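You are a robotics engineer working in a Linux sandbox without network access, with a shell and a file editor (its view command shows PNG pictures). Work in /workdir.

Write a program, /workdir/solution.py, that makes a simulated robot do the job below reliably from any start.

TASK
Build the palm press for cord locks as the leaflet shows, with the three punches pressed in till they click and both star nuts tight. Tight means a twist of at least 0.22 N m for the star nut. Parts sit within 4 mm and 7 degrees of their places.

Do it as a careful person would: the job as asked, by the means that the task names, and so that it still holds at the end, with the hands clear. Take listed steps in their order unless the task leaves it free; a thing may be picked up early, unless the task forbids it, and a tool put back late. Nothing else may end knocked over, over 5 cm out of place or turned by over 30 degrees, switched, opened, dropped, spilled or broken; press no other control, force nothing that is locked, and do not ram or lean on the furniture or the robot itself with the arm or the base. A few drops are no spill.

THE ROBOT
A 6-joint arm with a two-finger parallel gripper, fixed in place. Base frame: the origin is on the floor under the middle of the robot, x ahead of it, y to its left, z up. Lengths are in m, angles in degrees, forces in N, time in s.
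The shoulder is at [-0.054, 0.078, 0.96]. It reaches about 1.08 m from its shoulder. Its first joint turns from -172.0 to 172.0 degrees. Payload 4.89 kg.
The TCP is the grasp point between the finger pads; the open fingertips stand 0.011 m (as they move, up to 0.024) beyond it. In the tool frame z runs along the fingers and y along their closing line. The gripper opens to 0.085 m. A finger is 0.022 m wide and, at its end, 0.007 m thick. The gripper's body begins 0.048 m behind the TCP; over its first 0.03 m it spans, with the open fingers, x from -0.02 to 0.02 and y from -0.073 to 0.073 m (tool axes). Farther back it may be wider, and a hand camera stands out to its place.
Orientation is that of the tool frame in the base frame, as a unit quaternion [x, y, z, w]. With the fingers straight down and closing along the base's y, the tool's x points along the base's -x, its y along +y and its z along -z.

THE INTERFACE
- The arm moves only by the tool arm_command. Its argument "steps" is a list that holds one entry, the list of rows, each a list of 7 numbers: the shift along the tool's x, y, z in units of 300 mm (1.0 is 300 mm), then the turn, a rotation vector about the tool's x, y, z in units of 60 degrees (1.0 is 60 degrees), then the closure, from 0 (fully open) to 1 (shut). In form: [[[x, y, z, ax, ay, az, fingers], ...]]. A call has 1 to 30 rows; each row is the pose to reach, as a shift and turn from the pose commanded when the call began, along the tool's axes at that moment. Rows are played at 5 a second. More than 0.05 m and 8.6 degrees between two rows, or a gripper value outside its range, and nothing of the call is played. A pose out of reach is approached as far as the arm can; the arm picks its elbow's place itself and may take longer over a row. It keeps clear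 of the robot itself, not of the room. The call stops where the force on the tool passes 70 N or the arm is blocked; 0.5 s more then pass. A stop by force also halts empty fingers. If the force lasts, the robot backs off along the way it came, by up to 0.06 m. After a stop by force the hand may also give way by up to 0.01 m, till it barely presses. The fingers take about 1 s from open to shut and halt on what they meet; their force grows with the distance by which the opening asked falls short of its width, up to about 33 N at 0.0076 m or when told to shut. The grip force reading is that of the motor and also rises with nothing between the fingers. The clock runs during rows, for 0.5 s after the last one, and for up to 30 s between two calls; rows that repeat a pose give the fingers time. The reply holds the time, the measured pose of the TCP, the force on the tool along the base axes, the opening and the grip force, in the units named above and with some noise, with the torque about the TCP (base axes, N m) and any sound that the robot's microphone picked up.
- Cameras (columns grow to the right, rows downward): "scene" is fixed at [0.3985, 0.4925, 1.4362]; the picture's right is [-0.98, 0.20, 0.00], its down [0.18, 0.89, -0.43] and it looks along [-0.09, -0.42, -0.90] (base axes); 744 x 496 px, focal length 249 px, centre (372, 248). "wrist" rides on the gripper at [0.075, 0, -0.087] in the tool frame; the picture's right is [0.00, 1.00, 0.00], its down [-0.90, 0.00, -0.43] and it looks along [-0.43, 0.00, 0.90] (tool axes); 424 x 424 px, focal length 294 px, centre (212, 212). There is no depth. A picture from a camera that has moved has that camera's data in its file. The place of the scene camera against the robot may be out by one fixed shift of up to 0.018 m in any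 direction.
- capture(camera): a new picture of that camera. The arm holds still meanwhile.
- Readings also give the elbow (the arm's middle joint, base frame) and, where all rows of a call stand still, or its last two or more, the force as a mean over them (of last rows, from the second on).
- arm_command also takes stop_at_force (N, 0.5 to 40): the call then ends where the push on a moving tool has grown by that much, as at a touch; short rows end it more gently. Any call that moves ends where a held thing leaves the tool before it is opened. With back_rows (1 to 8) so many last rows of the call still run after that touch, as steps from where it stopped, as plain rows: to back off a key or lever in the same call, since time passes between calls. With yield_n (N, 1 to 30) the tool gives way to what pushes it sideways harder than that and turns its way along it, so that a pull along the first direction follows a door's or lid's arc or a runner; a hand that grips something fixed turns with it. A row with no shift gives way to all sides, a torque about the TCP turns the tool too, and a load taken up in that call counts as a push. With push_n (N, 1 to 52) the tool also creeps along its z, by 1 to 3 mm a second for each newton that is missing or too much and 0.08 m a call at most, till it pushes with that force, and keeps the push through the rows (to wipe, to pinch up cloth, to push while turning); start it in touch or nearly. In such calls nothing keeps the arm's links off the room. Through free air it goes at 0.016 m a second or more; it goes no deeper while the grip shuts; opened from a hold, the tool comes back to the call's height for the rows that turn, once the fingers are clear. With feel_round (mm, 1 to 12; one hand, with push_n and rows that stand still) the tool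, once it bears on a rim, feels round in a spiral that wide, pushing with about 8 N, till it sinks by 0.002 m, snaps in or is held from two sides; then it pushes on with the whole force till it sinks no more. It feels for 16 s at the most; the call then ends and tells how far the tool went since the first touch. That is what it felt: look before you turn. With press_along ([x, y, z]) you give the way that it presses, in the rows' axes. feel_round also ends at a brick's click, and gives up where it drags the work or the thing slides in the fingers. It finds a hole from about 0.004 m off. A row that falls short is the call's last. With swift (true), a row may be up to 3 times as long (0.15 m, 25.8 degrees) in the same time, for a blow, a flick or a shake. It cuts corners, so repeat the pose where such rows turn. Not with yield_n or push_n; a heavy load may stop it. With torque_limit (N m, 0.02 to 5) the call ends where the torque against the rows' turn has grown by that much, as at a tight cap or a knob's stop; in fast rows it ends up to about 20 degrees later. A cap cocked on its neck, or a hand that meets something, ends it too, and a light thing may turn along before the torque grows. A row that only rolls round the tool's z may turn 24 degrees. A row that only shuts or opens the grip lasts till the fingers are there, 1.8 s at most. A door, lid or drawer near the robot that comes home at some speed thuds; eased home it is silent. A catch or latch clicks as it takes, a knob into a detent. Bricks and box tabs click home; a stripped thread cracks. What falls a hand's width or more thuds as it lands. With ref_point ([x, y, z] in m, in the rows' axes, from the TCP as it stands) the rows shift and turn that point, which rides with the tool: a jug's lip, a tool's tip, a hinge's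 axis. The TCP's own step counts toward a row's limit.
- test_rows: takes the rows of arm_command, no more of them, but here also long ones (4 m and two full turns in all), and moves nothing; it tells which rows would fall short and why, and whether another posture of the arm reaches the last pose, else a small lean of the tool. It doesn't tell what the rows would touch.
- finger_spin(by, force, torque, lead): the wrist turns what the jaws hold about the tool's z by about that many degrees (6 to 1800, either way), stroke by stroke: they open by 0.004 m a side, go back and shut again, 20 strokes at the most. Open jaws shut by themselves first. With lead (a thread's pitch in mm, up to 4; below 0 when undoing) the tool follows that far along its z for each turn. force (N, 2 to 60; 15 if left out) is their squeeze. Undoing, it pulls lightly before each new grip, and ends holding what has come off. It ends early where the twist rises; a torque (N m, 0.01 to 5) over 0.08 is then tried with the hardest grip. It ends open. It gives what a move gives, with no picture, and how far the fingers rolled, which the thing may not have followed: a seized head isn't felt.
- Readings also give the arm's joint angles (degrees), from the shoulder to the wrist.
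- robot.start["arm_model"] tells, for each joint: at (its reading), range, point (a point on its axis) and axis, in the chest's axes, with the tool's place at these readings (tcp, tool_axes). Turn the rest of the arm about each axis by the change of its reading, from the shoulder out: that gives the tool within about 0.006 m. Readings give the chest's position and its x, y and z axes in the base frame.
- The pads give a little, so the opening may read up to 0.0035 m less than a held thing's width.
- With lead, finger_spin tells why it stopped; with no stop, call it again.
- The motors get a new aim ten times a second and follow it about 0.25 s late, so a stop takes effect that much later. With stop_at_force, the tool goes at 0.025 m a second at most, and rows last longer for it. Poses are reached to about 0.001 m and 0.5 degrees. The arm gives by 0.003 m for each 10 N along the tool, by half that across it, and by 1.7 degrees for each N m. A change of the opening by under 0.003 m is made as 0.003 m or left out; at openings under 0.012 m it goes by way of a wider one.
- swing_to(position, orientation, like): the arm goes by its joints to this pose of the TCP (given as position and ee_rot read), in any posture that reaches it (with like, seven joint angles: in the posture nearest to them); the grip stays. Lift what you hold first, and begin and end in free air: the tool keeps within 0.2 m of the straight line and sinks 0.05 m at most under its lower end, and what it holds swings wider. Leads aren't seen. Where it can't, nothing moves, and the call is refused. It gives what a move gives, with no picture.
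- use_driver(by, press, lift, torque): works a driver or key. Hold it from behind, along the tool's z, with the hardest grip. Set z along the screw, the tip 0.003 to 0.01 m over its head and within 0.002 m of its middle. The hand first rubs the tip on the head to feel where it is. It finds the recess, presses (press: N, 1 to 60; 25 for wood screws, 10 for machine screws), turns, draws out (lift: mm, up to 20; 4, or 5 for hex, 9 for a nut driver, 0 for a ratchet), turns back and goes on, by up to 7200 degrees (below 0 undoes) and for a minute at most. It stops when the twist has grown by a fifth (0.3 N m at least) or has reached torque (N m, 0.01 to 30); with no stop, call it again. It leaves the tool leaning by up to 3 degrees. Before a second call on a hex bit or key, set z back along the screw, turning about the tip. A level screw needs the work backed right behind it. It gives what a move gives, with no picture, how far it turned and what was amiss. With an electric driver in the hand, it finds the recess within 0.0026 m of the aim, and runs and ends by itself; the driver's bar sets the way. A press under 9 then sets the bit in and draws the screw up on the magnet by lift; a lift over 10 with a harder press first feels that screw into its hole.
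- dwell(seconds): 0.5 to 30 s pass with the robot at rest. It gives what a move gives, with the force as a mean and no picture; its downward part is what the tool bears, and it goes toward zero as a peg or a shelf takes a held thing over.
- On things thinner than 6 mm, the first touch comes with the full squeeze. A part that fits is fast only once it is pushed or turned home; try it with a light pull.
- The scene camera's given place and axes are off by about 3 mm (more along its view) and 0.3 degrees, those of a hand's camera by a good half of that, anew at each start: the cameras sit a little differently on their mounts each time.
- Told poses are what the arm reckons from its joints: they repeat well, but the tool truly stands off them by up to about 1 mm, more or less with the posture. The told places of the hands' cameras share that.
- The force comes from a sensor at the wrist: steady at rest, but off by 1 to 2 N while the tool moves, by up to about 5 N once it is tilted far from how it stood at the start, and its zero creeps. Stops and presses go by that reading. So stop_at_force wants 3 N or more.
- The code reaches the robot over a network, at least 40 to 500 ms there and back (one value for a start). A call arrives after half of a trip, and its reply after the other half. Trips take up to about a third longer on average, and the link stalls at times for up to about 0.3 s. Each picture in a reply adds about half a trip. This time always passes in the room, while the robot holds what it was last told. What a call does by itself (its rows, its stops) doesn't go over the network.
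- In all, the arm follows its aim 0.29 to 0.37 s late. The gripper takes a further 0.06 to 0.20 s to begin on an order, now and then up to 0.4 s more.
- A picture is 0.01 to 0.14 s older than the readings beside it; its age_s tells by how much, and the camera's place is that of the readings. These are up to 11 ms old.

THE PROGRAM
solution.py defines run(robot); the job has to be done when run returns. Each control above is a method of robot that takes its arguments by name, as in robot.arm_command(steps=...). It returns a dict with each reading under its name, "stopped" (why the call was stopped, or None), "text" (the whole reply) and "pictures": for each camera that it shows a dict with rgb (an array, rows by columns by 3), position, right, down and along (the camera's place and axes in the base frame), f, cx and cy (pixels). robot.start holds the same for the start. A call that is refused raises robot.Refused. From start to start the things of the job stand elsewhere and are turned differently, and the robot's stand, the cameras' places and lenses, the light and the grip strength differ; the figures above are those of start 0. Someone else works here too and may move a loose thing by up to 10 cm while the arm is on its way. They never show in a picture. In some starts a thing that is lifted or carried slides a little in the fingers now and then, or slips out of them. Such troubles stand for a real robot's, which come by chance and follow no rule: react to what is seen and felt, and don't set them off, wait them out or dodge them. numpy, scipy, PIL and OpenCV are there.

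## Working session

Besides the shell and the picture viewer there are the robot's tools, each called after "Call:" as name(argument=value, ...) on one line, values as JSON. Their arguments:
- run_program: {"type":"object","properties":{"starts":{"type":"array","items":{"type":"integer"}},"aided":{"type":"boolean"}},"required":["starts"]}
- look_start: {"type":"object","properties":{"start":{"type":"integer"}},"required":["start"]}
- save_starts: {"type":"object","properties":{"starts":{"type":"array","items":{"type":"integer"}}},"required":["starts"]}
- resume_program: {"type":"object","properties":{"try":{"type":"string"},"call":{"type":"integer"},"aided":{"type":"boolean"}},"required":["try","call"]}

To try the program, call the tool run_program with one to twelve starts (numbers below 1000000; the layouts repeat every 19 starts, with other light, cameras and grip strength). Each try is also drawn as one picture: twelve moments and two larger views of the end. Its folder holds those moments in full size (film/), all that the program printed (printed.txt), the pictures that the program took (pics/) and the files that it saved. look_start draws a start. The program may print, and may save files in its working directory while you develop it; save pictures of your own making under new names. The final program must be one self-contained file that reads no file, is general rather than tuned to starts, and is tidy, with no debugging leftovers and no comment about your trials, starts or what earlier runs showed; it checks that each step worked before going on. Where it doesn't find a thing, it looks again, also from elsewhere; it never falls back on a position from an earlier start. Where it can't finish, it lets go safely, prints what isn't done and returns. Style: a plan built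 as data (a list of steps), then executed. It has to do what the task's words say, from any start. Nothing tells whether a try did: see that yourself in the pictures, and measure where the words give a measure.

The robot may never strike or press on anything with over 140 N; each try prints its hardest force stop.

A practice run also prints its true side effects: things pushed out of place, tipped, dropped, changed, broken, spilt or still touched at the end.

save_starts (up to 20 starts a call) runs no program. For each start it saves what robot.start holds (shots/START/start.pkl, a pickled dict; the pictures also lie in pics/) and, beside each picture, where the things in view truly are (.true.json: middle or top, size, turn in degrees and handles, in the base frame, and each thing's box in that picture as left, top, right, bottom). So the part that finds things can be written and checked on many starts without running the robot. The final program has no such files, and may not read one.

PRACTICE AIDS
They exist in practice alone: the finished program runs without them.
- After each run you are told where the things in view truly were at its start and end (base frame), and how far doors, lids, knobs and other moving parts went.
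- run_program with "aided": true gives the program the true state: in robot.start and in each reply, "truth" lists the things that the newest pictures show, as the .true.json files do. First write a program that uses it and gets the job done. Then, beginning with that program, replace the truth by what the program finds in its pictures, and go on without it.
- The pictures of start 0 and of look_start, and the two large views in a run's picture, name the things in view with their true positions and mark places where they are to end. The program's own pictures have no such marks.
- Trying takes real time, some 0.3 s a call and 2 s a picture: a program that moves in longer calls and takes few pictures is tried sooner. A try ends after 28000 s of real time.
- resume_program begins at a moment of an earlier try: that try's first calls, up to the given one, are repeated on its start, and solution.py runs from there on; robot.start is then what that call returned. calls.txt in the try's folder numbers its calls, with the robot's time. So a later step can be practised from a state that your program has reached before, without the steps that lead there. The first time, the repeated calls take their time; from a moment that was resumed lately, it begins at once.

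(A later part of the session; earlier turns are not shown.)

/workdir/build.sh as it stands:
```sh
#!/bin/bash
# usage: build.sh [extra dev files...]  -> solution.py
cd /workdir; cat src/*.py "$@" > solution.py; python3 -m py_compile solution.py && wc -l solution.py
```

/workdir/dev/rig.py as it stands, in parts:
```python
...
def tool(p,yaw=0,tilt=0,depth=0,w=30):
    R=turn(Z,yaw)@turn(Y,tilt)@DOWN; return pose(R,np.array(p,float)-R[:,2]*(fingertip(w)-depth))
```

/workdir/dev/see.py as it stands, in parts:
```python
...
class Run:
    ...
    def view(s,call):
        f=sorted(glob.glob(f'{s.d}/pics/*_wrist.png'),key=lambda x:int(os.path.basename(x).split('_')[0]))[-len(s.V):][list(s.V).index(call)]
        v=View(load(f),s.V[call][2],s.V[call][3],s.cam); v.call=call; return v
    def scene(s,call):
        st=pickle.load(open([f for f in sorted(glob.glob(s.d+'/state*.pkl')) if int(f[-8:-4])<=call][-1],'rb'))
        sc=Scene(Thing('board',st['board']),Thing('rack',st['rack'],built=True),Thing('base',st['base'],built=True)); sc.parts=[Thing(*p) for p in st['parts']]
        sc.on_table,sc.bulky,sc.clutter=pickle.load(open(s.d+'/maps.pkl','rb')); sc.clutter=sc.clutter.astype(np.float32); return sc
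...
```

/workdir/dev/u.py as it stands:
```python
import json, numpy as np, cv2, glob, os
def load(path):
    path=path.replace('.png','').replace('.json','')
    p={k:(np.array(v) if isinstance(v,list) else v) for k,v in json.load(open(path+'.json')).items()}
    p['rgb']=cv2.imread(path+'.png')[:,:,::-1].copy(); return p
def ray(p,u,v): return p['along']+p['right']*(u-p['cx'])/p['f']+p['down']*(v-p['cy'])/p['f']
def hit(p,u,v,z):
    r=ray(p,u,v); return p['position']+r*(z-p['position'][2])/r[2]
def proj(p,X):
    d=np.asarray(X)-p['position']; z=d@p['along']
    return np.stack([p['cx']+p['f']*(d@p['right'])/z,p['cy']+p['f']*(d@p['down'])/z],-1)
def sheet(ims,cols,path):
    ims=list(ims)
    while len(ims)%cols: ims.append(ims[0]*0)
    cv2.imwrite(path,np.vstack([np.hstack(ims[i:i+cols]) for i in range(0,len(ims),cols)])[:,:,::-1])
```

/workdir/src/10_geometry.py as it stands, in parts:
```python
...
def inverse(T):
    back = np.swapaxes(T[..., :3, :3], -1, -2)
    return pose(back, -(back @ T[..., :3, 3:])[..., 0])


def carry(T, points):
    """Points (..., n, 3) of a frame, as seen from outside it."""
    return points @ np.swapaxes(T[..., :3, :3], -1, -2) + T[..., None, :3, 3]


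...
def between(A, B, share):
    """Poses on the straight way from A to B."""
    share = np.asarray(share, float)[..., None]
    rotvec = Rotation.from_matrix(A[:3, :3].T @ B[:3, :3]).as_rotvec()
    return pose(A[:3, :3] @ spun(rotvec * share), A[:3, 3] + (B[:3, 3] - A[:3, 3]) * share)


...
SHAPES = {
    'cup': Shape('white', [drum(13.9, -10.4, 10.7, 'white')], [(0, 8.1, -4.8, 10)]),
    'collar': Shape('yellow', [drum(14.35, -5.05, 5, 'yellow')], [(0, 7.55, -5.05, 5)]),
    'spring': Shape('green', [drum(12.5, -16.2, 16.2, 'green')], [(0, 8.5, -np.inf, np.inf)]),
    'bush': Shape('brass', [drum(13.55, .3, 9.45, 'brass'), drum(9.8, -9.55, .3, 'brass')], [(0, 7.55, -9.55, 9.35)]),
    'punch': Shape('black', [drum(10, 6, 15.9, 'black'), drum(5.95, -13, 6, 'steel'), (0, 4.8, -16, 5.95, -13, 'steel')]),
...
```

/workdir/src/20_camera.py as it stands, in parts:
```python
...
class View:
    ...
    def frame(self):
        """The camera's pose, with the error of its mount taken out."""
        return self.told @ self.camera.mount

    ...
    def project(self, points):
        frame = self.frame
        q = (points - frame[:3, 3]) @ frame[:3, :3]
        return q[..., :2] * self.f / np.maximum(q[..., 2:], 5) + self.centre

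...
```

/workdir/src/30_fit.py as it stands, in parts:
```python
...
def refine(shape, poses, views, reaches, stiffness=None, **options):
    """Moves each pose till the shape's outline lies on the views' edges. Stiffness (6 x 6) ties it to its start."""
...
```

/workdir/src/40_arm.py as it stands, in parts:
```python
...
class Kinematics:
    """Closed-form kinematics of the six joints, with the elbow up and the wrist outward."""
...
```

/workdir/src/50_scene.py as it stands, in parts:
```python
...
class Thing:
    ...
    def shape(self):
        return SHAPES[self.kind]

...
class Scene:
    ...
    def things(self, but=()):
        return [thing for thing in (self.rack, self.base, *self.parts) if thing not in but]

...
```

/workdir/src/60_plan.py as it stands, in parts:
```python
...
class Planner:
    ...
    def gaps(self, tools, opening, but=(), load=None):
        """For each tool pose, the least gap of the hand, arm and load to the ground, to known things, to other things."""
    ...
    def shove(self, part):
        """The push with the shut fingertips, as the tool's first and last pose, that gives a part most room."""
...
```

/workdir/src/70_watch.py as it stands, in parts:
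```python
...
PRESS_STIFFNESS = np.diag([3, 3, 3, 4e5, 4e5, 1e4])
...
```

```bash
cd /workdir && sed -n '/^\[236\]/,/^\[290\]/p' runs/021_start110/log.txt | cut -c1-170; sed -n '/FORCED DROP cup/,$p' runs/021_start105/log.txt | cut -c1-170 | head -24; cd dev; export OMP_NUM_THREADS=1 OPENBLAS_NUM_THREADS=1; python3 - <<'E'
import pickle,glob
from see import *
R=Run('021_start110'); print([c for c in R.V if 236<c<290])
R=Run('021_start97'); print([c for c in R.V if 309<c<370])
R=Run('021_start105'); print([c for c in R.V if 20<c<120])
E
```

```text
[236]  FORCED DROP ram [-56.4  -7.3 127.6]
[247] stock 170 17 missing {} []
[247]  DROPPED
[251]  examine ram [519.2 242.9 765.1] t33 m0.88 moved 0.2  [249, 251]
[251]  plan None
[251]  MAKE ROOM
[251]  SHOVE ram [519.2 242.9 765.1] t33 m0.88 [-74.  -0.   0.]
[261] stock 170 17 missing {} []
[269]  examine ram [511.9 243.2 755.4] t0 m0.86 moved 0.3  [263, 265, 267, 269]
[269]  plan None
[269]  MAKE ROOM
[269]  SHOVE ram [511.9 243.2 755.4] t0 m0.86 [ -0. -89.   0.]
[279] stock 170 17 missing {} []
[287]  examine ram [512.  241.5 755.8] t0 m0.89 moved 0.3  [281, 283, 285, 287]
[287]  plan None
[287]  MAKE ROOM
[287]  SHOVE ram [512.  241.5 755.8] t0 m0.89 [  0.1 -89.    0. ]
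[298] stock 170 17 missing {} []
[306]  examine ram [512.2 238.8 755.7] t0 m0.91 moved 0.1  [300, 302, 304, 306]
[306]  plan None
[306]  MAKE ROOM
[306]  SHOVE ram [512.2 238.8 755.7] t0 m0.91 [-0. 39.  0.]
[316] stock 170 17 missing {} []
[324]  examine ram [512.6 248.3 755.8] t1 m0.89 moved 0.2  [318, 320, 322, 324]
[324]  plan None
[324]  MAKE ROOM
[324]  SHOVE ram [512.6 248.3 755.8] t1 m0.89 [ -0. -89.   0.]
[335] stock 170 17 missing {} []
[343]  examine ram [512.7 245.4 755.7] t1 m0.89 moved 0.3  [337, 339, 341, 343]
[343]  plan None
[343]  MAKE ROOM
[343]  SHOVE ram [512.7 245.4 755.7] t1 m0.89 [  0.3 -89.    0. ]
[354] stock 170 17 missing {} []
[362]  examine ram [512.9 229.8 755.9] t0 m0.88 moved 0.8  [356, 358, 360, 362]
[362]  plan None
[362]  MAKE ROOM
[362]  SHOVE ram [512.9 229.8 755.9] t0 m0.88 [  0.2 -89.    0. ]
[372] stock 170 17 missing {} []
[380]  examine ram [512.8 226.2 756. ] t0 m0.91 moved 0.5  [374, 376, 378, 380]
[380]  plan None
[380]  MAKE ROOM
[380]  SHOVE ram [512.8 226.2 756. ] t0 m0.91 [-0.2 54.   0. ]
[390] stock 170 17 missing {} []
[398]  examine ram [513.  237.8 755.5] t0 m0.91 moved 0.3  [392, 394, 396, 398]
[398]  plan None
[398]  MAKE ROOM
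[398]  SHOVE ram [513.  237.8 755.5] t0 m0.91 [  0.3 -89.    0. ]
[408] stock 170 17 missing {} []
[416]  examine ram [512.7 229.4 755.7] t1 m0.88 moved 0.1  [410, 412, 414, 416]
[416]  plan None
[416]  MAKE ROOM
[416]  SHOVE ram [512.7 229.4 755.7] t1 m0.88 [ -0. -89.   0.]
[426] stock 170 17 missing {} []
[434]  examine ram [513.1 226.3 755.6] t0 m0.91 moved 0.4  [428, 430, 432, 434]
[434]  plan None
[434]  MAKE ROOM
[434]  SHOVE ram [513.1 226.3 755.6] t0 m0.91 [-0.2 54.   0. ]
[445] stock 170 17 missing {} []
[453]  examine ram [513.  228.4 755.6] t0 m0.88 moved 0.3  [447, 449, 451, 453]
[453]  plan None
[453]  MAKE ROOM
[453]  SHOVE ram [513.  228.4 755.6] t0 m0.88 [  0.6 -89.    0. ]
[463] stock 170 17 missing {} []
[471]  examine ram [513.  226.9 755.8] t0 m0.90 moved 0.2  [465, 467, 469, 471]
[471]  plan None
[471]  MAKE ROOM
[471]  SHOVE ram [513.  226.9 755.8] t0 m0.90 [-0.4 54.   0. ]
[481] stock 170 17 missing {} []
[489]  examine ram [513.2 229.5 755.8] t0 m0.90 moved 0.2  [483, 485, 487, 489]
[489]  plan None
[489]  MAKE ROOM
[489]  SHOVE ram [513.2 229.5 755.8] t0 m0.90 [  0.5 -89.    0. ]
[499] stock 170 17 missing {} []
[507]  examine ram [513.4 228.1 755.8] t0 m0.91 moved 0.4  [501, 503, 505, 507]
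[507]  plan None
[507]  MAKE ROOM
[507]  SHOVE ram [513.4 228.1 755.8] t0 m0.91 [  0.6 -89.    0. ]
[517] stock 170 17 missing {} []
[525]  examine ram [513.8 221.9 755.8] t0 m0.90 moved 0.2  [519, 521, 523, 525]
[525]  plan None
[525]  MAKE ROOM
[525]  SHOVE ram [513.8 221.9 755.8] t0 m0.90 [  0.7 -89.    0. ]
[535] stock 170 17 missing {} []
[536] END cpu 474s wall 2291s pics 193
[61]  FORCED DROP cup [188.8 128.1 100.3]
[62]     ['heard: thud']
[72] stock 170 17 missing {} ['punch [818.4 241.8 750.5] t85 m0.42', 'bush [481.8  -4.5 750. ] t4 m0.40']
[72]  DROPPED
[77]  examine cup [754.1 628.7 753.4] t90 m0.75 moved 0.6  [74, 77]
[77]  plan park c11 lean 11 w27.9+10 6s
[80]  confirm [-0.   0.1  0.2] s0.71 p0.85 ERR[ 0.1 -0.2 -0.4] t90/90 
[83]  pick True w27.9
[84]  FORCED DROP cup [ 96.4 357.1  30.9]
[95] stock 170 16 missing {'cup': 1} ['punch [818.4 241.8 750.5] t85 m0.42', 'bush [481.8  -4.5 750. ] t4 m0.40']
[95]  DROPPED
[99]  examine cup [818.8 376.  750.5] t0 m0.82 moved 1.5  [97, 99]
[99]  plan seat c2 lean 0 w27.9+10 2s
[101]  confirm [0.1 0.1 0.1] s0.73 p0.67 ERR[-0.1  0.  -0.4] t0/0 
[104]  pick True w27.9
[105]  FORCED DROP cup [ -0.4 -39.8  95.9]
[116] stock 170 16 missing {'cup': 1} ['punch [818.4 241.8 750.5] t85 m0.42', 'bush [481.8  -4.5 750. ] t4 m0.40']
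[116]  DROPPED
[120]  examine cup [629.8 209.8 769.6] t1 m0.83 moved 0.5  [118, 120]
[124]   locate base [-0.1  0.2  0.1] [-0.06, -0.09, -0.01]
[124]   locate base [0.  0.  0.1] [-0.06, -0.09, -0.0]
[124]  home cup [629.8 210.  770. ] t0 m0.77 off [-0.3 -0.1  0.6] 
[124] STEP cup 40 cpu 69s wall 541s pics 40
[140] stock 600 16 missing {'cup': 1} []
[243, 245, 247, 249, 251, 257, 259, 261, 263, 265, 267, 269, 275, 277, 279, 281, 283, 285, 287]
[316, 318, 321, 323, 325, 327, 338, 341, 343, 345, 347, 349, 352, 354, 356, 358, 360, 362, 364, 366, 368]
[22, 24, 26, 28, 30, 35, 48, 50, 52, 55, 57, 68, 70, 72, 74, 77, 80, 91, 93, 95, 97, 99, 101, 112, 114, 116, 118]
```

```bash
cd /workdir/dev; export OMP_NUM_THREADS=1 OPENBLAS_NUM_THREADS=1; python3 see.py 021_start110 257:r 263:r 265:r && cp ../view/a.png ../view/b.png; python3 see.py 021_start97 338:r 341:r 343:r 345:r 347:r 352:r; sed -n '/^\[140\]/,$p' ../runs/021_start105/log.txt | cut -c1-150 | head -14
```

```text
[140] stock 600 16 missing {'cup': 1} []
[148] stock 170 16 missing {'cup': 1} []
[155] stock 170 16 missing {'cup': 1} []
[162] stock 170 16 missing {'cup': 1} []
[178] stock 600 16 missing {'cup': 1} []
[184] stock 170 17 missing {} ['cup [439.  294.1 756.1] t62 m0.24']
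[188]  examine cup [442.7 306.3 770.7] t113 m0.02 moved 19.3 GONE [186, 188]
[194] stock 170 16 missing {'cup': 1} []
[210] stock 600 16 missing {'cup': 1} []
[217] stock 170 17 missing {} []
[221]  examine cup [830.4 706.5 753. ] t92 m0.85 moved 1.0  [219, 221]
[221]  plan None
[221]  MAKE ROOM
[221]  SHOVE cup [830.4 706.5 753. ] t92 m0.85 None
```

View /workdir/view/b.png

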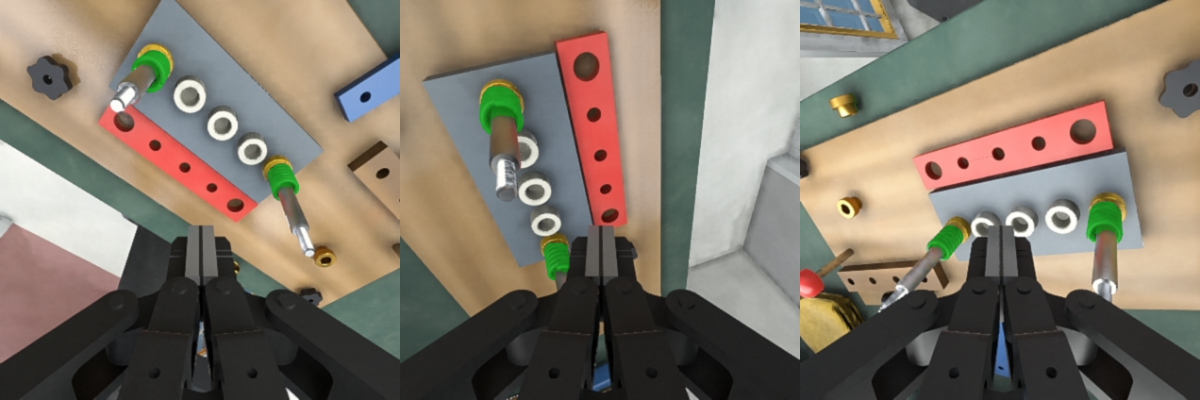

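View /workdir/view/a.png

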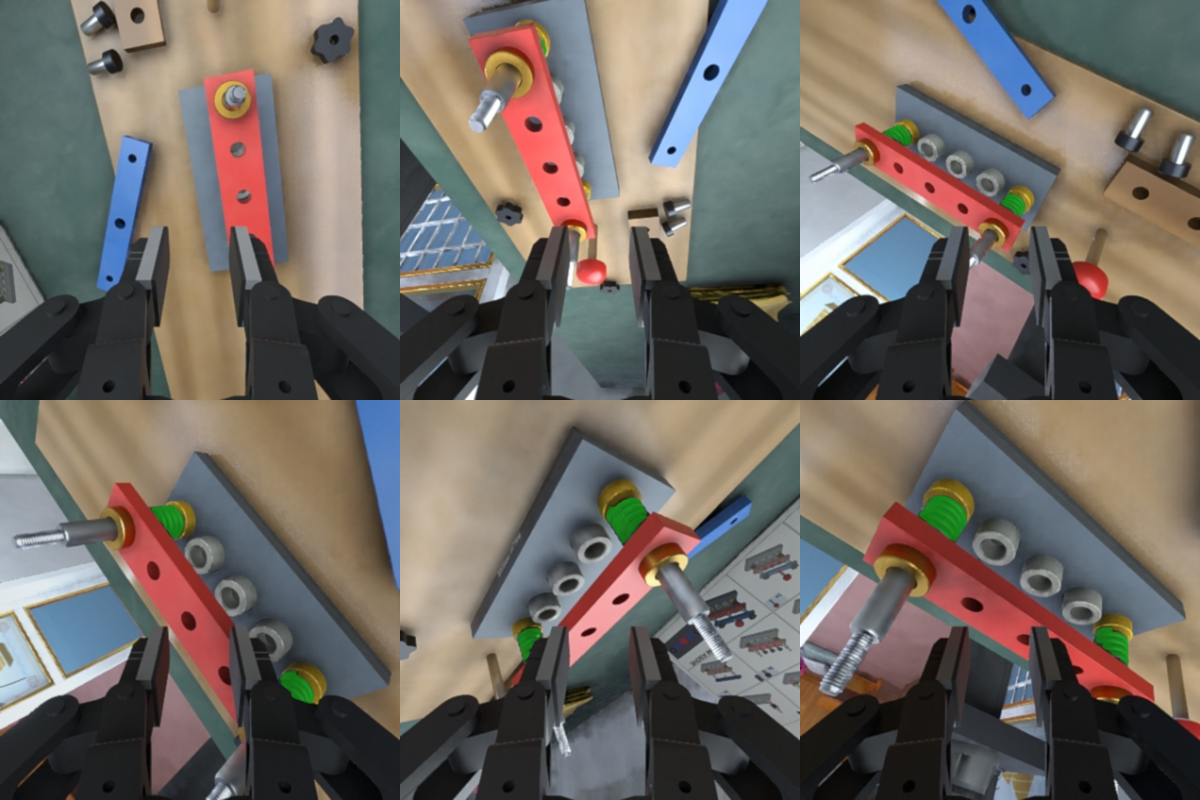

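```bash
cd /workdir/dev; export OMP_NUM_THREADS=1 OPENBLAS_NUM_THREADS=1; sed -n '/^\[425\]/,/^\[600\]/p' ../runs/021_start107/log.txt | grep -v "stock\|MAKE" | cut -c1-170 | head -40; python3 - <<'E'
from see import *
R=Run('021_start107'); print([c for c in R.V if 425<c<530])
E
python3 see.py 021_start107 438:r 440:r 454:r 457:r 491:r 493:r; grep -h -A8 "STEP ram" ../runs/020_start9*/log.txt | grep lower | cut -c1-150
```

```text
[425]  FORCED DROP bridge [ 29.9   2.3 169. ]
[436]  DROPPED
[440]  examine bridge [718.9 250.8 773.1] t1 m0.78 moved 0.7  [438, 440]
[440]  plan None
[440]  SHOVE bridge [718.9 250.8 773.1] t1 m0.78 [-2.3 89.   0. ]
[461]  examine bridge [711.5 264.4 774. ] t1 m0.39 moved 1.2  [454, 457, 459, 461]
[461]  plan None
[461]  SHOVE bridge [711.5 264.4 774. ] t1 m0.39 [-4.2 88.9  0. ]
[479]  examine bridge [710.9 272.2 773. ] t1 m0.42 moved 4.0  [473, 475, 477, 479]
[479]  plan None
[479]  SHOVE bridge [710.9 272.2 773. ] t1 m0.42 [-3.9 88.9  0. ]
[498]  examine bridge [707.  283.1 779.9] t6 m0.33 moved 3.8  [491, 493, 495, 498]
[498]  plan None
[498]  SHOVE bridge [707.  283.1 779.9] t6 m0.33 [ 0.8 89.   0. ]
[517]  examine bridge [708.8 309.5 779.9] t9 m0.44 moved 22.7  [511, 513, 515, 517]
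[517]  plan seat c4 lean 9 w30+10 1s
[519]  confirm [0.  0.1 0.1] s0.50 p0.90 ERR[ -0.2 -54.4   9. ] t9/171 
[522]  pick True w30.0
[523]     STOP stopped in row 8: the held thing left the tool; the commanded pose is now the measured one [700.9 334.7 933. ] [-0.6 -0.2  0.2]
[532]  DROPPED
[536]  examine bridge [611.5 450.7 756.5] t3 m0.73 moved 12.9  [534, 536]
[536]  plan seat c1 lean 3 w30+10 0s
[539]  confirm [ 0.3 -0.2 -0.6] s0.63 p0.98 ERR[-2.2  1.5  0.9] t3/180 
[542]  pick True w30.0
[543]  FORCED DROP bridge [-49.   97.6 165.9]
[544]     ['heard: thud']
[554]  DROPPED
[558]  examine bridge [567.9 305.3 755.3] t1 m0.81 moved 0.2  [556, 558]
[558]  plan seat c1 lean 1 w30+10 0s
[561]  confirm [ 0.  -0.  -0.1] s0.87 p0.98 ERR[-1.1  0.3  0.2] t1/180 
[564]  pick True w30.0
[565]  FORCED DROP bridge [-91.1  42.5  62. ]
[576]  DROPPED
[580]  examine bridge [586.4 293.2 755. ] t0 m0.77 moved 0.5  [578, 580]
[580]  plan seat c1 lean 0 w30+10 0s
[583]  confirm [0.  0.2 0. ] s0.86 p0.98 ERR[-1.6  0.3 -0. ] t0/180 
[586]  pick True w30.0
[590]  in hand [-0.1  0.2  0.2] [0. 0. 0.] ['s0.89 p0.97'] w30.0 ERR[-0.9  0.4  0.2] t0/180
[590]   locate base [ 0.8 -0.1  0.1] [-0.02, -0.03, -0.12]
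[675]  lower False rise 0 calls 85 lean 0 end [-0.6 -1.7 12.7] F [-2.8 -1.4 -7.2] hits [23.7, 19.3, 17.2, 16.1, 14.5, 16.2, 13.8, 14.7, 13.2, 12.5]
[432, 434, 436, 438, 440, 447, 450, 452, 454, 457, 459, 461, 467, 469, 471, 473, 475, 477, 479, 485, 487, 489, 491, 493, 495, 498, 504, 507, 509, 511, 513, 515, 517, 519, 528]
[218]  lower True rise 0 calls 2 lean 0 end [ 0.1 -0.2  0.2] F [ 0.5 -0.6  1.2] hits [0.2]
[234]  lower True rise 0 calls 2 lean 0 end [ 0.4  0.  -0.7] F [ 0.   0.4 -1. ] hits [-0.7]
[257]  lower True rise 0 calls 3 lean 0 end [ 1.4 -0.   0.8] F [ 0.3 -0.1 -2.4] hits [0.7]
[195]  lower True rise 0 calls 2 lean 0 end [ 0.1  0.  -0.6] F [ 0.9  0.4 -1.3] hits [-0.6]
```

View /workdir/view/a.png

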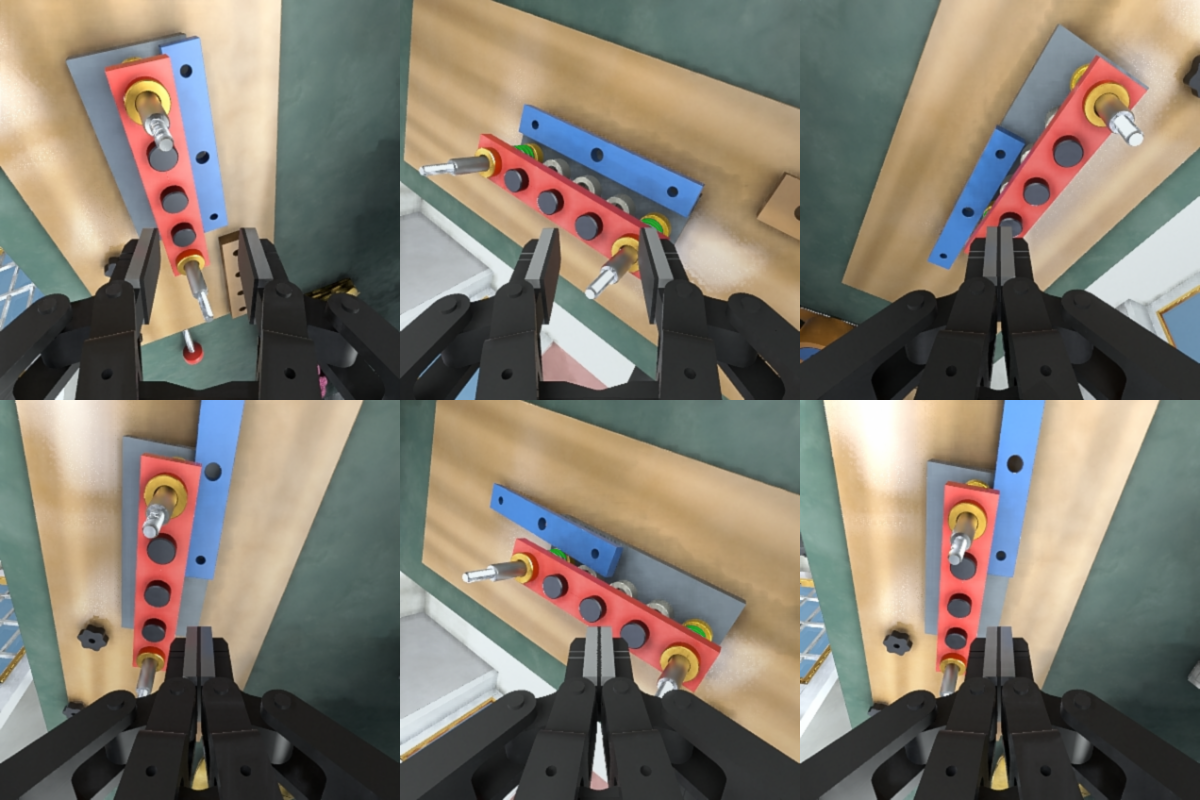

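```bash
cd /workdir/dev; export OMP_NUM_THREADS=1 OPENBLAS_NUM_THREADS=1; python3 - <<'E'
from see import *
R=Run('021_start107'); print([c for c in R.V if 580<c<700])
for r in R.rec:
    if r[0] in('locate','held') and 400<r[3][0]<700: print(r[0],r[1],r[2][:3,3].round(1),np.degrees(np.arctan2(r[2][1,0],r[2][0,0])).round(2),r[2][:3,2].round(3),r[3])
E
python3 see.py 021_start107 588:w 590:w 681:r 683:r 685:r; sed -n '/^\[675\]/,/^\[686\]/p' ../runs/021_start107/log.txt | cut -c1-200; grep -h -A12 "STEP bridge" ../runs/02[01]_start*/log.txt | grep lower | cut -c1-190
```

```text
[583, 588, 590, 681, 683, 685, 687, 689, 691, 693, 695, 697, 699]
locate base [678.7 250.8 749. ] 90.0 [ 0. -0.  1.] [408, 410]
locate ram [679.4 251.9 820.2] 89.89 [ 0. -0.  1.] [408, 410]
held bridge [679.1 251.4 913.2] 90.12 [-0. -0.  1.] [590]
locate base [679.5 250.8 748.7] 89.88 [-0.  0.  1.] [588, 590]
[675]  lower False rise 0 calls 85 lean 0 end [-0.6 -1.7 12.7] F [-2.8 -1.4 -7.2] hits [23.7, 19.3, 17.2, 16.1, 14.5, 16.2, 13.8, 14.7, 13.2, 12.5]
[676]     STOP stopped in row 6: the held thing left the tool; the commanded pose is now the measured one [629.  250.5 936.5] [-0.9 -0.8 -3.2]
[685] stock 170 16 missing {'bridge': 1} []
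[685]  DROPPED
[701] stock 600 17 missing {} ['bridge [656.7 722.1 750.7] t43 m0.28']
[710]  examine bridge [660.1 722.8 762.8] t41 m0.12 moved 12.6 GONE [704, 706, 708, 710]
[717] stock 170 16 missing {'bridge': 1} []
[733] stock 600 16 missing {'bridge': 1} []
[739] stock 170 16 missing {'bridge': 1} []
[745] stock 170 17 missing {} ['bridge [736.8 734.9 754.3] t39 m0.32']
[754]  examine bridge [723.8 724.6 755.2] t21 m0.17 moved 16.7 GONE [747, 749, 751, 754]
[760] stock 170 16 missing {'bridge': 1} []
[777] stock 600 16 missing {'bridge': 1} []
[783] stock 170 16 missing {'bridge': 1} []
[790] stock 170 16 missing {'bridge': 1} []
[797] stock 170 16 missing {'bridge': 1} []
[813] stock 600 16 missing {'bridge': 1} []
[819] stock 170 16 missing {'bridge': 1} []
[825] stock 170 16 missing {'bridge': 1} []
[834] stock 170 16 missing {'bridge': 1} []
[851] stock 600 17 missing {} ['bridge [683.4 728.8 757.2] t31 m0.30']
[860]  examine bridge [690.9 717.1 752.1] t43 m0.20 moved 14.8 GONE [853, 855, 857, 860]
[866] stock 170 16 missing {'bridge': 1} []
[883] stock 600 16 missing {'bridge': 1} []
[889] stock 170 16 missing {'bridge': 1} []
[895] stock 170 16 missing {'bridge': 1} []
[901] stock 170 16 missing {'bridge': 1} []
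[918] stock 600 17 missing {} ['nut [596.7 119.2 757.9] t0 m0.38', 'bridge [663.7 724.7 757.1] t24 m0.30']
[926]  examine bridge [662.8 724.6 756.6] t25 m0.12 moved 1.0 GONE [920, 922, 924, 926]
[932] stock 170 17 missing {} ['nut [596.7 119.2 757.9] t0 m0.38', 'bridge [736.9 732.6 755.7] t43 m0.26']
[933] END cpu 386s wall 3263s pics 299
[491]  lower True rise 0 calls 1 lean 0 end [-0.   0.5  0.2] F [ 0.4 -0.4 -0.9] hits [0.2]
[353]  lower True rise 0 calls 1 lean 0 end [ 0.3  0.7 -0.6] F [-0.6 -0.6  0.1] hits [-0.6]
[324]  lower True rise 0 calls 1 lean 0 end [ 0.3 -0.  -0.3] F [-0.1 -1.   1.5] hits [-0.3]
[435]  lower True rise 0 calls 1 lean 0 end [-0.1  0.2 -0.7] F [-0.5 -0.4 -1.7] hits [-0.7]
[368]  lower True rise 0 calls 2 lean 0 end [0.2 0.1 0.2] F [-0.4 -0.2 -0.8] hits [0.4]
[433]  lower True rise 0 calls 1 lean 0 end [-0.1  0.  -0.3] F [-1.5 -0.8  0.2] hits [-0.3]
[430]  lower True rise 0 calls 2 lean 0 end [ 0.5 -0.1  0.1] F [ 0.2  0.2 -0.6] hits [0.1]
[456]  lower True rise 0 calls 2 lean 0 end [0.5 0.2 0.1] F [ 0.4  0.5 -0.2] hits [0.1]
[392]  lower True rise 0 calls 2 lean 12 end [ 0.4 -0.2  0.4] F [0.9 0.4 0.8] hits [0.5]
[668]  lower True rise 0 calls 1 lean 0 end [-0.4 -0.6 -0.4] F [-0.9 -0.4  0.5] hits [-0.4]
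[539]  lower True rise 0 calls 1 lean 0 end [ 0.3  0.3 -0.4] F [-0.5  0.5 -0.4] hits [-0.4]
[464]  lower True rise 0 calls 1 lean 0 end [ 0.  -0.1  0.3] F [-0.2  0.8  0.3] hits [0.3]
```

View /workdir/view/a.png

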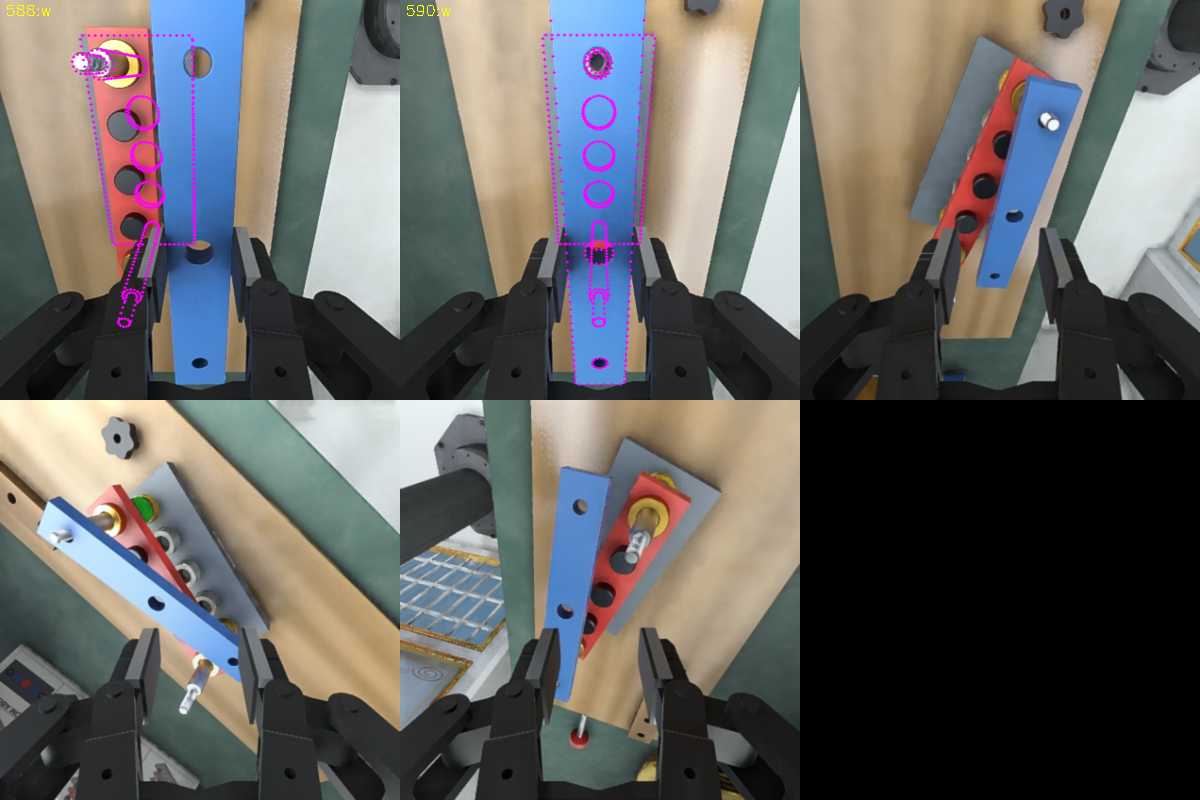

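```bash
cd /workdir; ./build.sh >/dev/null; cat src/20_camera.py | sed -n 1,115p; cat dev/lib.py | head -40
```

```text
# ---------------------------------------------------------------- the hand and its camera

FULL_OPENING = 85.
FINGER_HALF_WIDTH = 11.


def fingertip(opening):
    """How far the fingertips stand beyond the TCP: they ride on swinging links."""
    return np.sqrt(57.1 ** 2 - (opening / 2 - 4.9) ** 2) - 32


def finger_boxes(opening):
    """Boxes (low corner, high corner) in the tool frame around the finger on the +y side."""
    inner, tip, w = opening / 2, fingertip(opening), FINGER_HALF_WIDTH
    return [((-w, inner, tip - 14), (w, inner + 8, tip)),
            ((-w, inner, tip - 38), (w, inner + 14, tip - 14)),
            ((-14, inner + 4, tip - 50), (14, inner + 26, tip - 38)),
            ((-19.5, max(inner - 3, 0), tip - 68), (19.5, inner + 32, tip - 50)),
            ((-19.5, 0, -107), (19.5, max(inner + 32, 66), max(tip - 68, -48)))]


class Camera:
    """What is learnt about the hand's camera: the error of its mount and its colour cast."""

    HUES = np.arange(-.6, .6, .01)
    USUAL_WOOD = np.array([.16, -.25, 5.05])

    def __init__(self):
        self.mount = np.eye(4)
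        self.hues_seen = np.zeros((len(self.HUES) - 1,) * 2)

    def wood_hue(self, colours):
        """The hue of the wood: that which best accounts for both the wood and the table in all pictures so far."""
        self.hues_seen += np.histogram2d(colours[:, 0], colours[:, 1], [self.HUES] * 2)[0]
        seen = np.sqrt(ndimage.gaussian_filter(self.hues_seen, 3))
        hues = np.stack(np.meshgrid(*[self.HUES[:-1] + .005] * 2, indexing='ij'), -1)
        usual = np.exp(-.5 * ((hues - self.USUAL_WOOD[:2]) ** 2).sum(-1) / .18 ** 2)
        merit = usual * (seen + ndimage.shift(seen, -100 * np.array(SHADES['table'][0][1:3]), order=0))
        return hues.reshape(-1, 2)[merit.argmax()]

    def paint_odds(self, rgb, usable):
        """For each paint, how well (0 to 255) each pixel goes with it."""
        log = np.log(rgb + 4)
        colour = np.stack([log[..., 0] - log[..., 1], log[..., 2] - log[..., 1], log.mean(-1)])
        colour[:2] -= self.wood_hue(colour[:, usable > 0].T)[:, None, None].astype(np.float32)
        coarse = colour[:, ::4, ::4]
        table = np.array(SHADES['table'][0][1:4])
        on_wood, on_table = (np.hypot(coarse[0] - hue[0], .7 * (coarse[1] - hue[1])) < .07 for hue in (0 * table, table))
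        ground = (on_wood | on_table) & (usable[::4, ::4] > 0)
        light = coarse[2] - on_table * table[2]
        level = np.median(np.r_[light[ground], np.full(200, self.USUAL_WOOD[2])])
        ground = (ground & (abs(light - level) < .7)).astype(float)
        light = level + cv2.GaussianBlur(ground * (light - level), (0, 0), 7) / (cv2.GaussianBlur(ground, (0, 0), 7) + .02)
        colour[2] -= cv2.resize(light, rgb.shape[1::-1])
        likely = np.zeros((len(PAINTS),) + rgb.shape[:2], np.float32)
        for layer, shades in zip(likely, SHADES.values()):
            for share, *shade in shades:
                near = 6 / (6 + sum(((c - mean) / width) ** 2 for c, mean, width in zip(colour, shade, shade[3:])))
                layer += float(share / np.prod(shade[3:])) * (near * near) ** 2 * np.sqrt(near)
        likely[:2] *= 10
        rivals = likely[:2].sum(0) + .3 * likely[2:].sum(0) + .05
        likely[:2] /= rivals
        likely[2:] /= rivals + .7 * likely[2:]
        return (255 * likely).astype(np.uint8)


def camera_pose(picture):
    return pose(np.c_[picture['right'], picture['down'], picture['along']], 1000 * np.asarray(picture['position']))


class View:
    """One picture of the hand's camera."""

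    def __init__(self, picture, tool, opening, camera):
        self.told, self.tool, self.camera = camera_pose(picture), tool, camera
        self.f, self.centre = picture['f'], np.array([picture['cx'], picture['cy']]) - .5
        rgb = cv2.GaussianBlur(np.asarray(picture['rgb'], np.float32), (0, 0), .6)
        self.whole = np.pad(np.ones(np.array(rgb.shape[:2]) - 6, np.uint8), 3)
        self.past_hand = self.whole.copy()
        for box, side in itertools.product(finger_boxes(opening), (1, -1)):
            corners = np.array(list(itertools.product(*zip(*box)))) * [1, side, 1]
            hull = cv2.convexHull(np.round(self.project(carry(tool, corners))).astype(np.int32))
            cv2.fillConvexPoly(self.past_hand, hull, 0)
        self.past_hand = cv2.erode(self.past_hand, np.ones((9, 9)), borderValue=1)
        self.paint = camera.paint_odds(rgb, self.past_hand)
        self.trust = self.past_hand * np.where(rgb[..., :2].min(-1) > 246, 1, 8).astype(np.uint8)
        self.image = 255 * (rgb / 255) ** .7
        coils = cv2.morphologyEx(self.paint[PAINTS.index('green')], cv2.MORPH_CLOSE, np.ones((7, 7))) / np.float32(255)
        self.image += .6 * coils[..., None] * (np.float32([40, 190, 40]) - self.image)

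    @property
    def frame(self):
        """The camera's pose, with the error of its mount taken out."""
        return self.told @ self.camera.mount

    @property
    def eye(self):
        return self.frame[:3, 3]

    def project(self, points):
        frame = self.frame
        q = (points - frame[:3, 3]) @ frame[:3, :3]
        return q[..., :2] * self.f / np.maximum(q[..., 2:], 5) + self.centre

    def read(self, layer, pixels):
        """A layer's values at the pixels, zero outside the picture."""
        flat = pixels.astype(np.float32).reshape(-1, 2)
        rows = np.concatenate([flat, np.zeros((256 - len(flat) % 256, 2), np.float32)]).reshape(-1, 256, 2)
        values = cv2.remap(layer, rows, None, cv2.INTER_LINEAR)
        return values.reshape(-1, *layer.shape[2:])[:len(flat)].reshape(pixels.shape[:-1] + layer.shape[2:])

    def shows(self, points):
        return self.read(self.past_hand, self.project(points)) > 0
import glob, pickle, json, sys, time, os
for _f in sorted(glob.glob('/workdir/src/*.py')): exec(compile(open(_f).read(),_f,'exec'))
sys.path.insert(0,'/workdir/dev')
from u import load, sheet
np.set_printoptions(suppress=True,precision=2,linewidth=170)
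NAME={'nest cup':'cup','stop collar':'collar','die spring':'spring','guide bush':'bush','punch':'punch','star nut':'nut','red ram bar':'ram','blue bridge':'bridge','push rod':'rod','press base':'base'}
BASE={0:(680,300),1:(780,300),2:(630,300),3:(730,200),4:(630,250),5:(680,250),6:(680,300),7:(730,200),8:(680,300),9:(630,250),10:(630,250),11:(580,300),12:(680,250),13:(730,300),14:(730,300),15:(580,250),16:(730,200),17:(630,300),18:(730,250)}
def dataset(s,mount=None):
    d=sorted(glob.glob(f'/workdir/runs/00[7-9]_start{s}'))[-1]; log=pickle.load(open(d+'/log.pkl','rb'))
    f=[x for x in sorted(glob.glob(d+'/pics/*wrist.png')) if '/000_' not in x]; truth={}; views=[]; cam=Camera(); cam.mount=mount=np.eye(4) if mount is None else mount
    for l,x in zip(log,f):
        r=l['reading']; views.append(View(load(x),pose(Rotation.from_quat(r['ee_rot']).as_matrix(),np.array(r['position'])*1000),r['opening']*1000,cam))
        for t in l['truth']: truth[(t['name'],tuple(t['centre']))]=t
    return views,list(truth.values()),mount
def overlay(v,things,P=None,h=40,s=320,held=False):
    u0,v0=v.project(np.array(P,float)) if P is not None else (212,212); k=s/(2*h)
    im=cv2.warpAffine(255*(v.image/255)**(1/.7),np.array([[1/k,0,u0-h],[0,1/k,v0-h]]),(s,s),flags=cv2.INTER_CUBIC|cv2.WARP_INVERSE_MAP).clip(0,255).astype(np.uint8)
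    for kd,T in things:
        g=Sighting(SHAPES[kd],T[None],v,held=held)
        for a in (v.project(carry(T,g.points[0][g.shown[0]]))-[u0-h,v0-h])*k:
            if abs(a).max()<2000: cv2.circle(im,(int(a[0]*4),int(a[1]*4)),3,(255,0,255),-1,16,2)
    return im

PAL=np.array([(200,160,110),(40,90,70),(120,140,170),(255,255,255),(255,230,0),(0,255,0),(255,130,0),(0,0,0),(255,0,255),(255,0,0),(0,60,255)],np.uint8)
def plain(v): return (255*(v.image/255)**(1/.7)).clip(0,255).astype(np.uint8)
def painted(v): return PAL[v.paint.argmax(0)]//(2-v.past_hand[...,None])
```

```bash
cd /workdir/dev; export OMP_NUM_THREADS=1 OPENBLAS_NUM_THREADS=1; cat > tloc.py <<'E'
from see import *
def hide(v,shape,T):
    m=v.past_hand.copy(); P=carry(T,shape.creases); P=P[(P-v.eye)@v.frame[:3,2]>20]
    k=np.ones_like(m); cv2.fillConvexPoly(k,cv2.convexHull(np.round(v.project(P)).astype(np.int32)),0)
    v.past_hand=m*cv2.erode(k,np.ones((9,9)),borderValue=1)
def yaw(T): return np.degrees(np.arctan2(T[1,0],T[0,0]))
for d in sorted(glob.glob('/workdir/runs/02[01]_start*')):
    R=Run(os.path.basename(d)+'/'[:0]) if 0 else None
    name=os.path.basename(d)
    if glob.glob(f'/workdir/runs/{name}*')[0]!=d: continue
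    R=Run(name)
    for i,r in enumerate(R.rec):
        if r[0]=='held' and r[1]==sys.argv[1] and R.rec[i+1][0]=='locate':
            loc=R.rec[i+1]; sc=R.scene(r[3][0]); vs=[R.view(c) for c in loc[3]]; grip=inverse(vs[-1].tool)@r[2]
            scr=[(t.shape,t.pose) for t in sc.things([sc.base]) if t.built]
            def L(v,st=PRESS_STIFFNESS,g=sc.base.pose):
                T=refine(sc.base.shape,g[None],v,(2.5,2,1.5,1,1),st,screens=scr)[0]
                tops=lambda T:carry(T,np.array([[78,0,142],[-78,0,142]]))
                e=(tops(T)-tops(sc.base.pose)); return np.r_[e[:,0],e[:,1].mean()].round(1)
            e=(carry(loc[2],np.array([[78,0,142],[-78,0,142]]))-carry(sc.base.pose,np.array([[78,0,142],[-78,0,142]])))
            a=L(vs[:1]); b=L(vs[1:])
            for v in vs: hide(v,SHAPES[r[1]],v.tool@grip)
            print(name[4:],'run',np.r_[e[:,0],e[:,1].mean()].round(1),'v0',a,'v1',b,'| hid both',L(vs),'v0',L(vs[:1]),'v1',L(vs[1:]))
E
python3 tloc.py bridge
```

```text
start76 run [ 0.3  0.1 -0.1] v0 [0.4 0.3 0.4] v1 [ 0.2  0.1 -0.1] | hid both [0.3 0.3 0.4] v0 [0.4 0.4 0.4] v1 [0.4 0.4 0. ]
start79 run [0.1 0.  0.1] v0 [0.2 0.2 0.1] v1 [ 0.  -0.   0.1] | hid both [0.1 0.1 0.1] v0 [0.2 0.2 0.1] v1 [ 0.1  0.1 -0. ]
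start84 run [ 0.1 -0.  -0.3] v0 [0.1 0.3 0.1] v1 [-0.1 -0.1 -0.3] | hid both [ 0.  -0.1 -0.3] v0 [0.2 0.4 0.2] v1 [ 0.  -0.1 -0.2]
start87 run [-0.  -0.1  0.1] v0 [ 0.2  0.1 -0.2] v1 [-0.2 -0.2  0.1] | hid both [-0.  -0.1 -0.2] v0 [ 0.2  0.1 -0.2] v1 [-0.1 -0.1  0.1]
start88 run [ 0.1 -0.1  0.4] v0 [0.5 0.3 0.3] v1 [ 0.1 -0.   0.1] | hid both [ 0.1 -0.2  0.4] v0 [0.4 0.1 0.4] v1 [0.1 0.  0.1]
start89 run [ 0.4  0.2 -0.3] v0 [ 0.4 -0.1 -0.4] v1 [ 0.4  0.2 -0.3] | hid both [ 0.5  0.3 -0.4] v0 [ 0.5  0.1 -0.4] v1 [ 0.6  0.4 -0.1]
start91 run [-0.1 -0.2  0. ] v0 [ 0.2  0.1 -0. ] v1 [-0.2 -0.3  0.1] | hid both [ 0. -0. -0.] v0 [ 0.2  0.2 -0. ] v1 [-0.1 -0.1 -0.2]
start92 run [-0.1  0.  -0.3] v0 [ 0.   0.1 -0.2] v1 [-0.1 -0.1 -0.3] | hid both [-0.1 -0.  -0.2] v0 [-0.  -0.  -0.2] v1 [-0.  -0.  -0.3]
start93 run [-0.2 -0.4  0.2] v0 [-0.2 -0.5 -0.1] v1 [-0.2 -0.5  0.2] | hid both [-0.2 -0.3 -0.1] v0 [-0.1 -0.  -0.1] v1 [-0.2 -0.3 -0.1]
start94 run [ 0.2  0.3 -0. ] v0 [-1.3  0.3  0.1] v1 [ 0.4  0.3 -0.1] | hid both [-0.8  0.3  0.1] v0 [-1.4  0.1 -0. ] v1 [0.4 0.1 0. ]
start100 run [ 0.2  0.5 -0.2] v0 [ 0.1  0.1 -0.2] v1 [0.2 0.2 0.4] | hid both [ 0.2  0.2 -0.2] v0 [ 0.1 -0.  -0.2] v1 [0.3 0.4 0.1]
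start101 run [ 0.  -0.   0.1] v0 [ 0.1 -0.1  0.1] v1 [ 0.  -0.1 -0.1] | hid both [-0.1 -0.2  0. ] v0 [ 0.1 -0.   0.1] v1 [-0.2 -0.2 -0. ]
start102 run [0.4 0.4 0.3] v0 [0.4 0.4 0.3] v1 [0.3 0.4 0.4] | hid both [0.3 0.4 0.3] v0 [0.4 0.2 0.3] v1 [ 0.4  0.5 -0. ]
start104 run [0.4 0.2 0.1] v0 [ 0.3  0.1 -0. ] v1 [0.4 0.2 0.1] | hid both [0.3 0.1 0. ] v0 [ 0.3  0.1 -0. ] v1 [0.4 0.2 0.1]
start107 run [ 0.9  0.6 -0. ] v0 [ 0.7  0.4 -0.1] v1 [2.1 0.6 0. ] | hid both [ 2.1  0.6 -0.2] v0 [-1.1  0.5 -0.2] v1 [ 2.8  0.8 -0.4]
start99 run [0.4 0.5 0.1] v0 [ 0.2  0.2 -0.2] v1 [0.4 0.5 0.1] | hid both [0.4 0.4 0.2] v0 [0.3 0.2 0.1] v1 [0.4 0.5 0.1]
```

```bash
cd /workdir; sed -n '250,256p;269,275p;287,294p;306,312p' runs/021_start110/calls.txt | tr '\n' ';'; echo; sed -n '440,447p' runs/021_start107/calls.txt | tr '\n' ';'; cd dev; export OMP_NUM_THREADS=1 OPENBLAS_NUM_THREADS=1; python3 - <<'E'
from see import *
R=Run('021_start110'); sc=R.scene(269); st=pickle.load(open(R.d+'/start.pkl','rb')); P=Planner(sc,Kinematics(st))
ram=[p for p in sc.parts if p.kind=='ram'][0]; ram.pose=[r for r in R.rec if r[0]=='refit' and r[1]=='ram' and 269 in r[3]][-1][2]
print(ram.pose, sc.base.pose)
a,b=P.shove(ram); print(a,b[:3,3]); 
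for s in (0,.1,.2,.5,1): print(P.gaps(between(a,b,[s]),0,[ram]).ravel())
E
```

```text
250 709.4 s arm_command;251 709.7 s capture;252 722.0 s arm_command;253 725.1 s arm_command;254 727.2 s arm_command;255 729.1 s arm_command;256 731.8 s arm_command;269 768.8 s capture;270 783.8 s arm_command;271 787.0 s arm_command;272 788.3 s arm_command;273 790.2 s arm_command;274 792.4 s arm_command;275 792.6 s capture;287 828.2 s capture;288 846.4 s arm_command;289 850.0 s arm_command;290 853.1 s arm_command;291 854.7 s arm_command;292 856.6 s arm_command;293 859.1 s arm_command;294 859.4 s capture;306 892.1 s capture;307 906.2 s arm_command;308 909.4 s arm_command;309 911.3 s arm_command;310 913.2 s arm_command;311 915.4 s arm_command;312 915.6 s capture;
440 1152.7 s capture;441 1168.5 s arm_command;442 1169.5 s arm_command;443 1172.4 s arm_command;444 1177.8 s arm_command;445 1179.5 s arm_command;446 1182.5 s arm_command;447 1182.6 s capture;[[ -0.    -1.     0.01 511.89]
 [  1.    -0.    -0.   243.2 ]
 [  0.     0.01   1.   755.38]
 [  0.     0.     0.     1.  ]] [[ -0.    -1.     0.   579.31]
 [  1.    -0.     0.   249.75]
 [ -0.     0.     1.   749.11]
 [  0.     0.     0.     1.  ]]
[[ -1.     0.     0.   511.93]
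 [  0.     1.     0.   353.2 ]
 [  0.     0.    -1.   777.72]
 [  0.     0.     0.     1.  ]] [511.89 264.2  777.72]
[  3.72   8.95 293.  ]
[  3.72   5.42 301.  ]
[  3.72   5.01 309.  ]
[  3.72   6.15 306.25]
[  3.72  11.4  288.  ]
```

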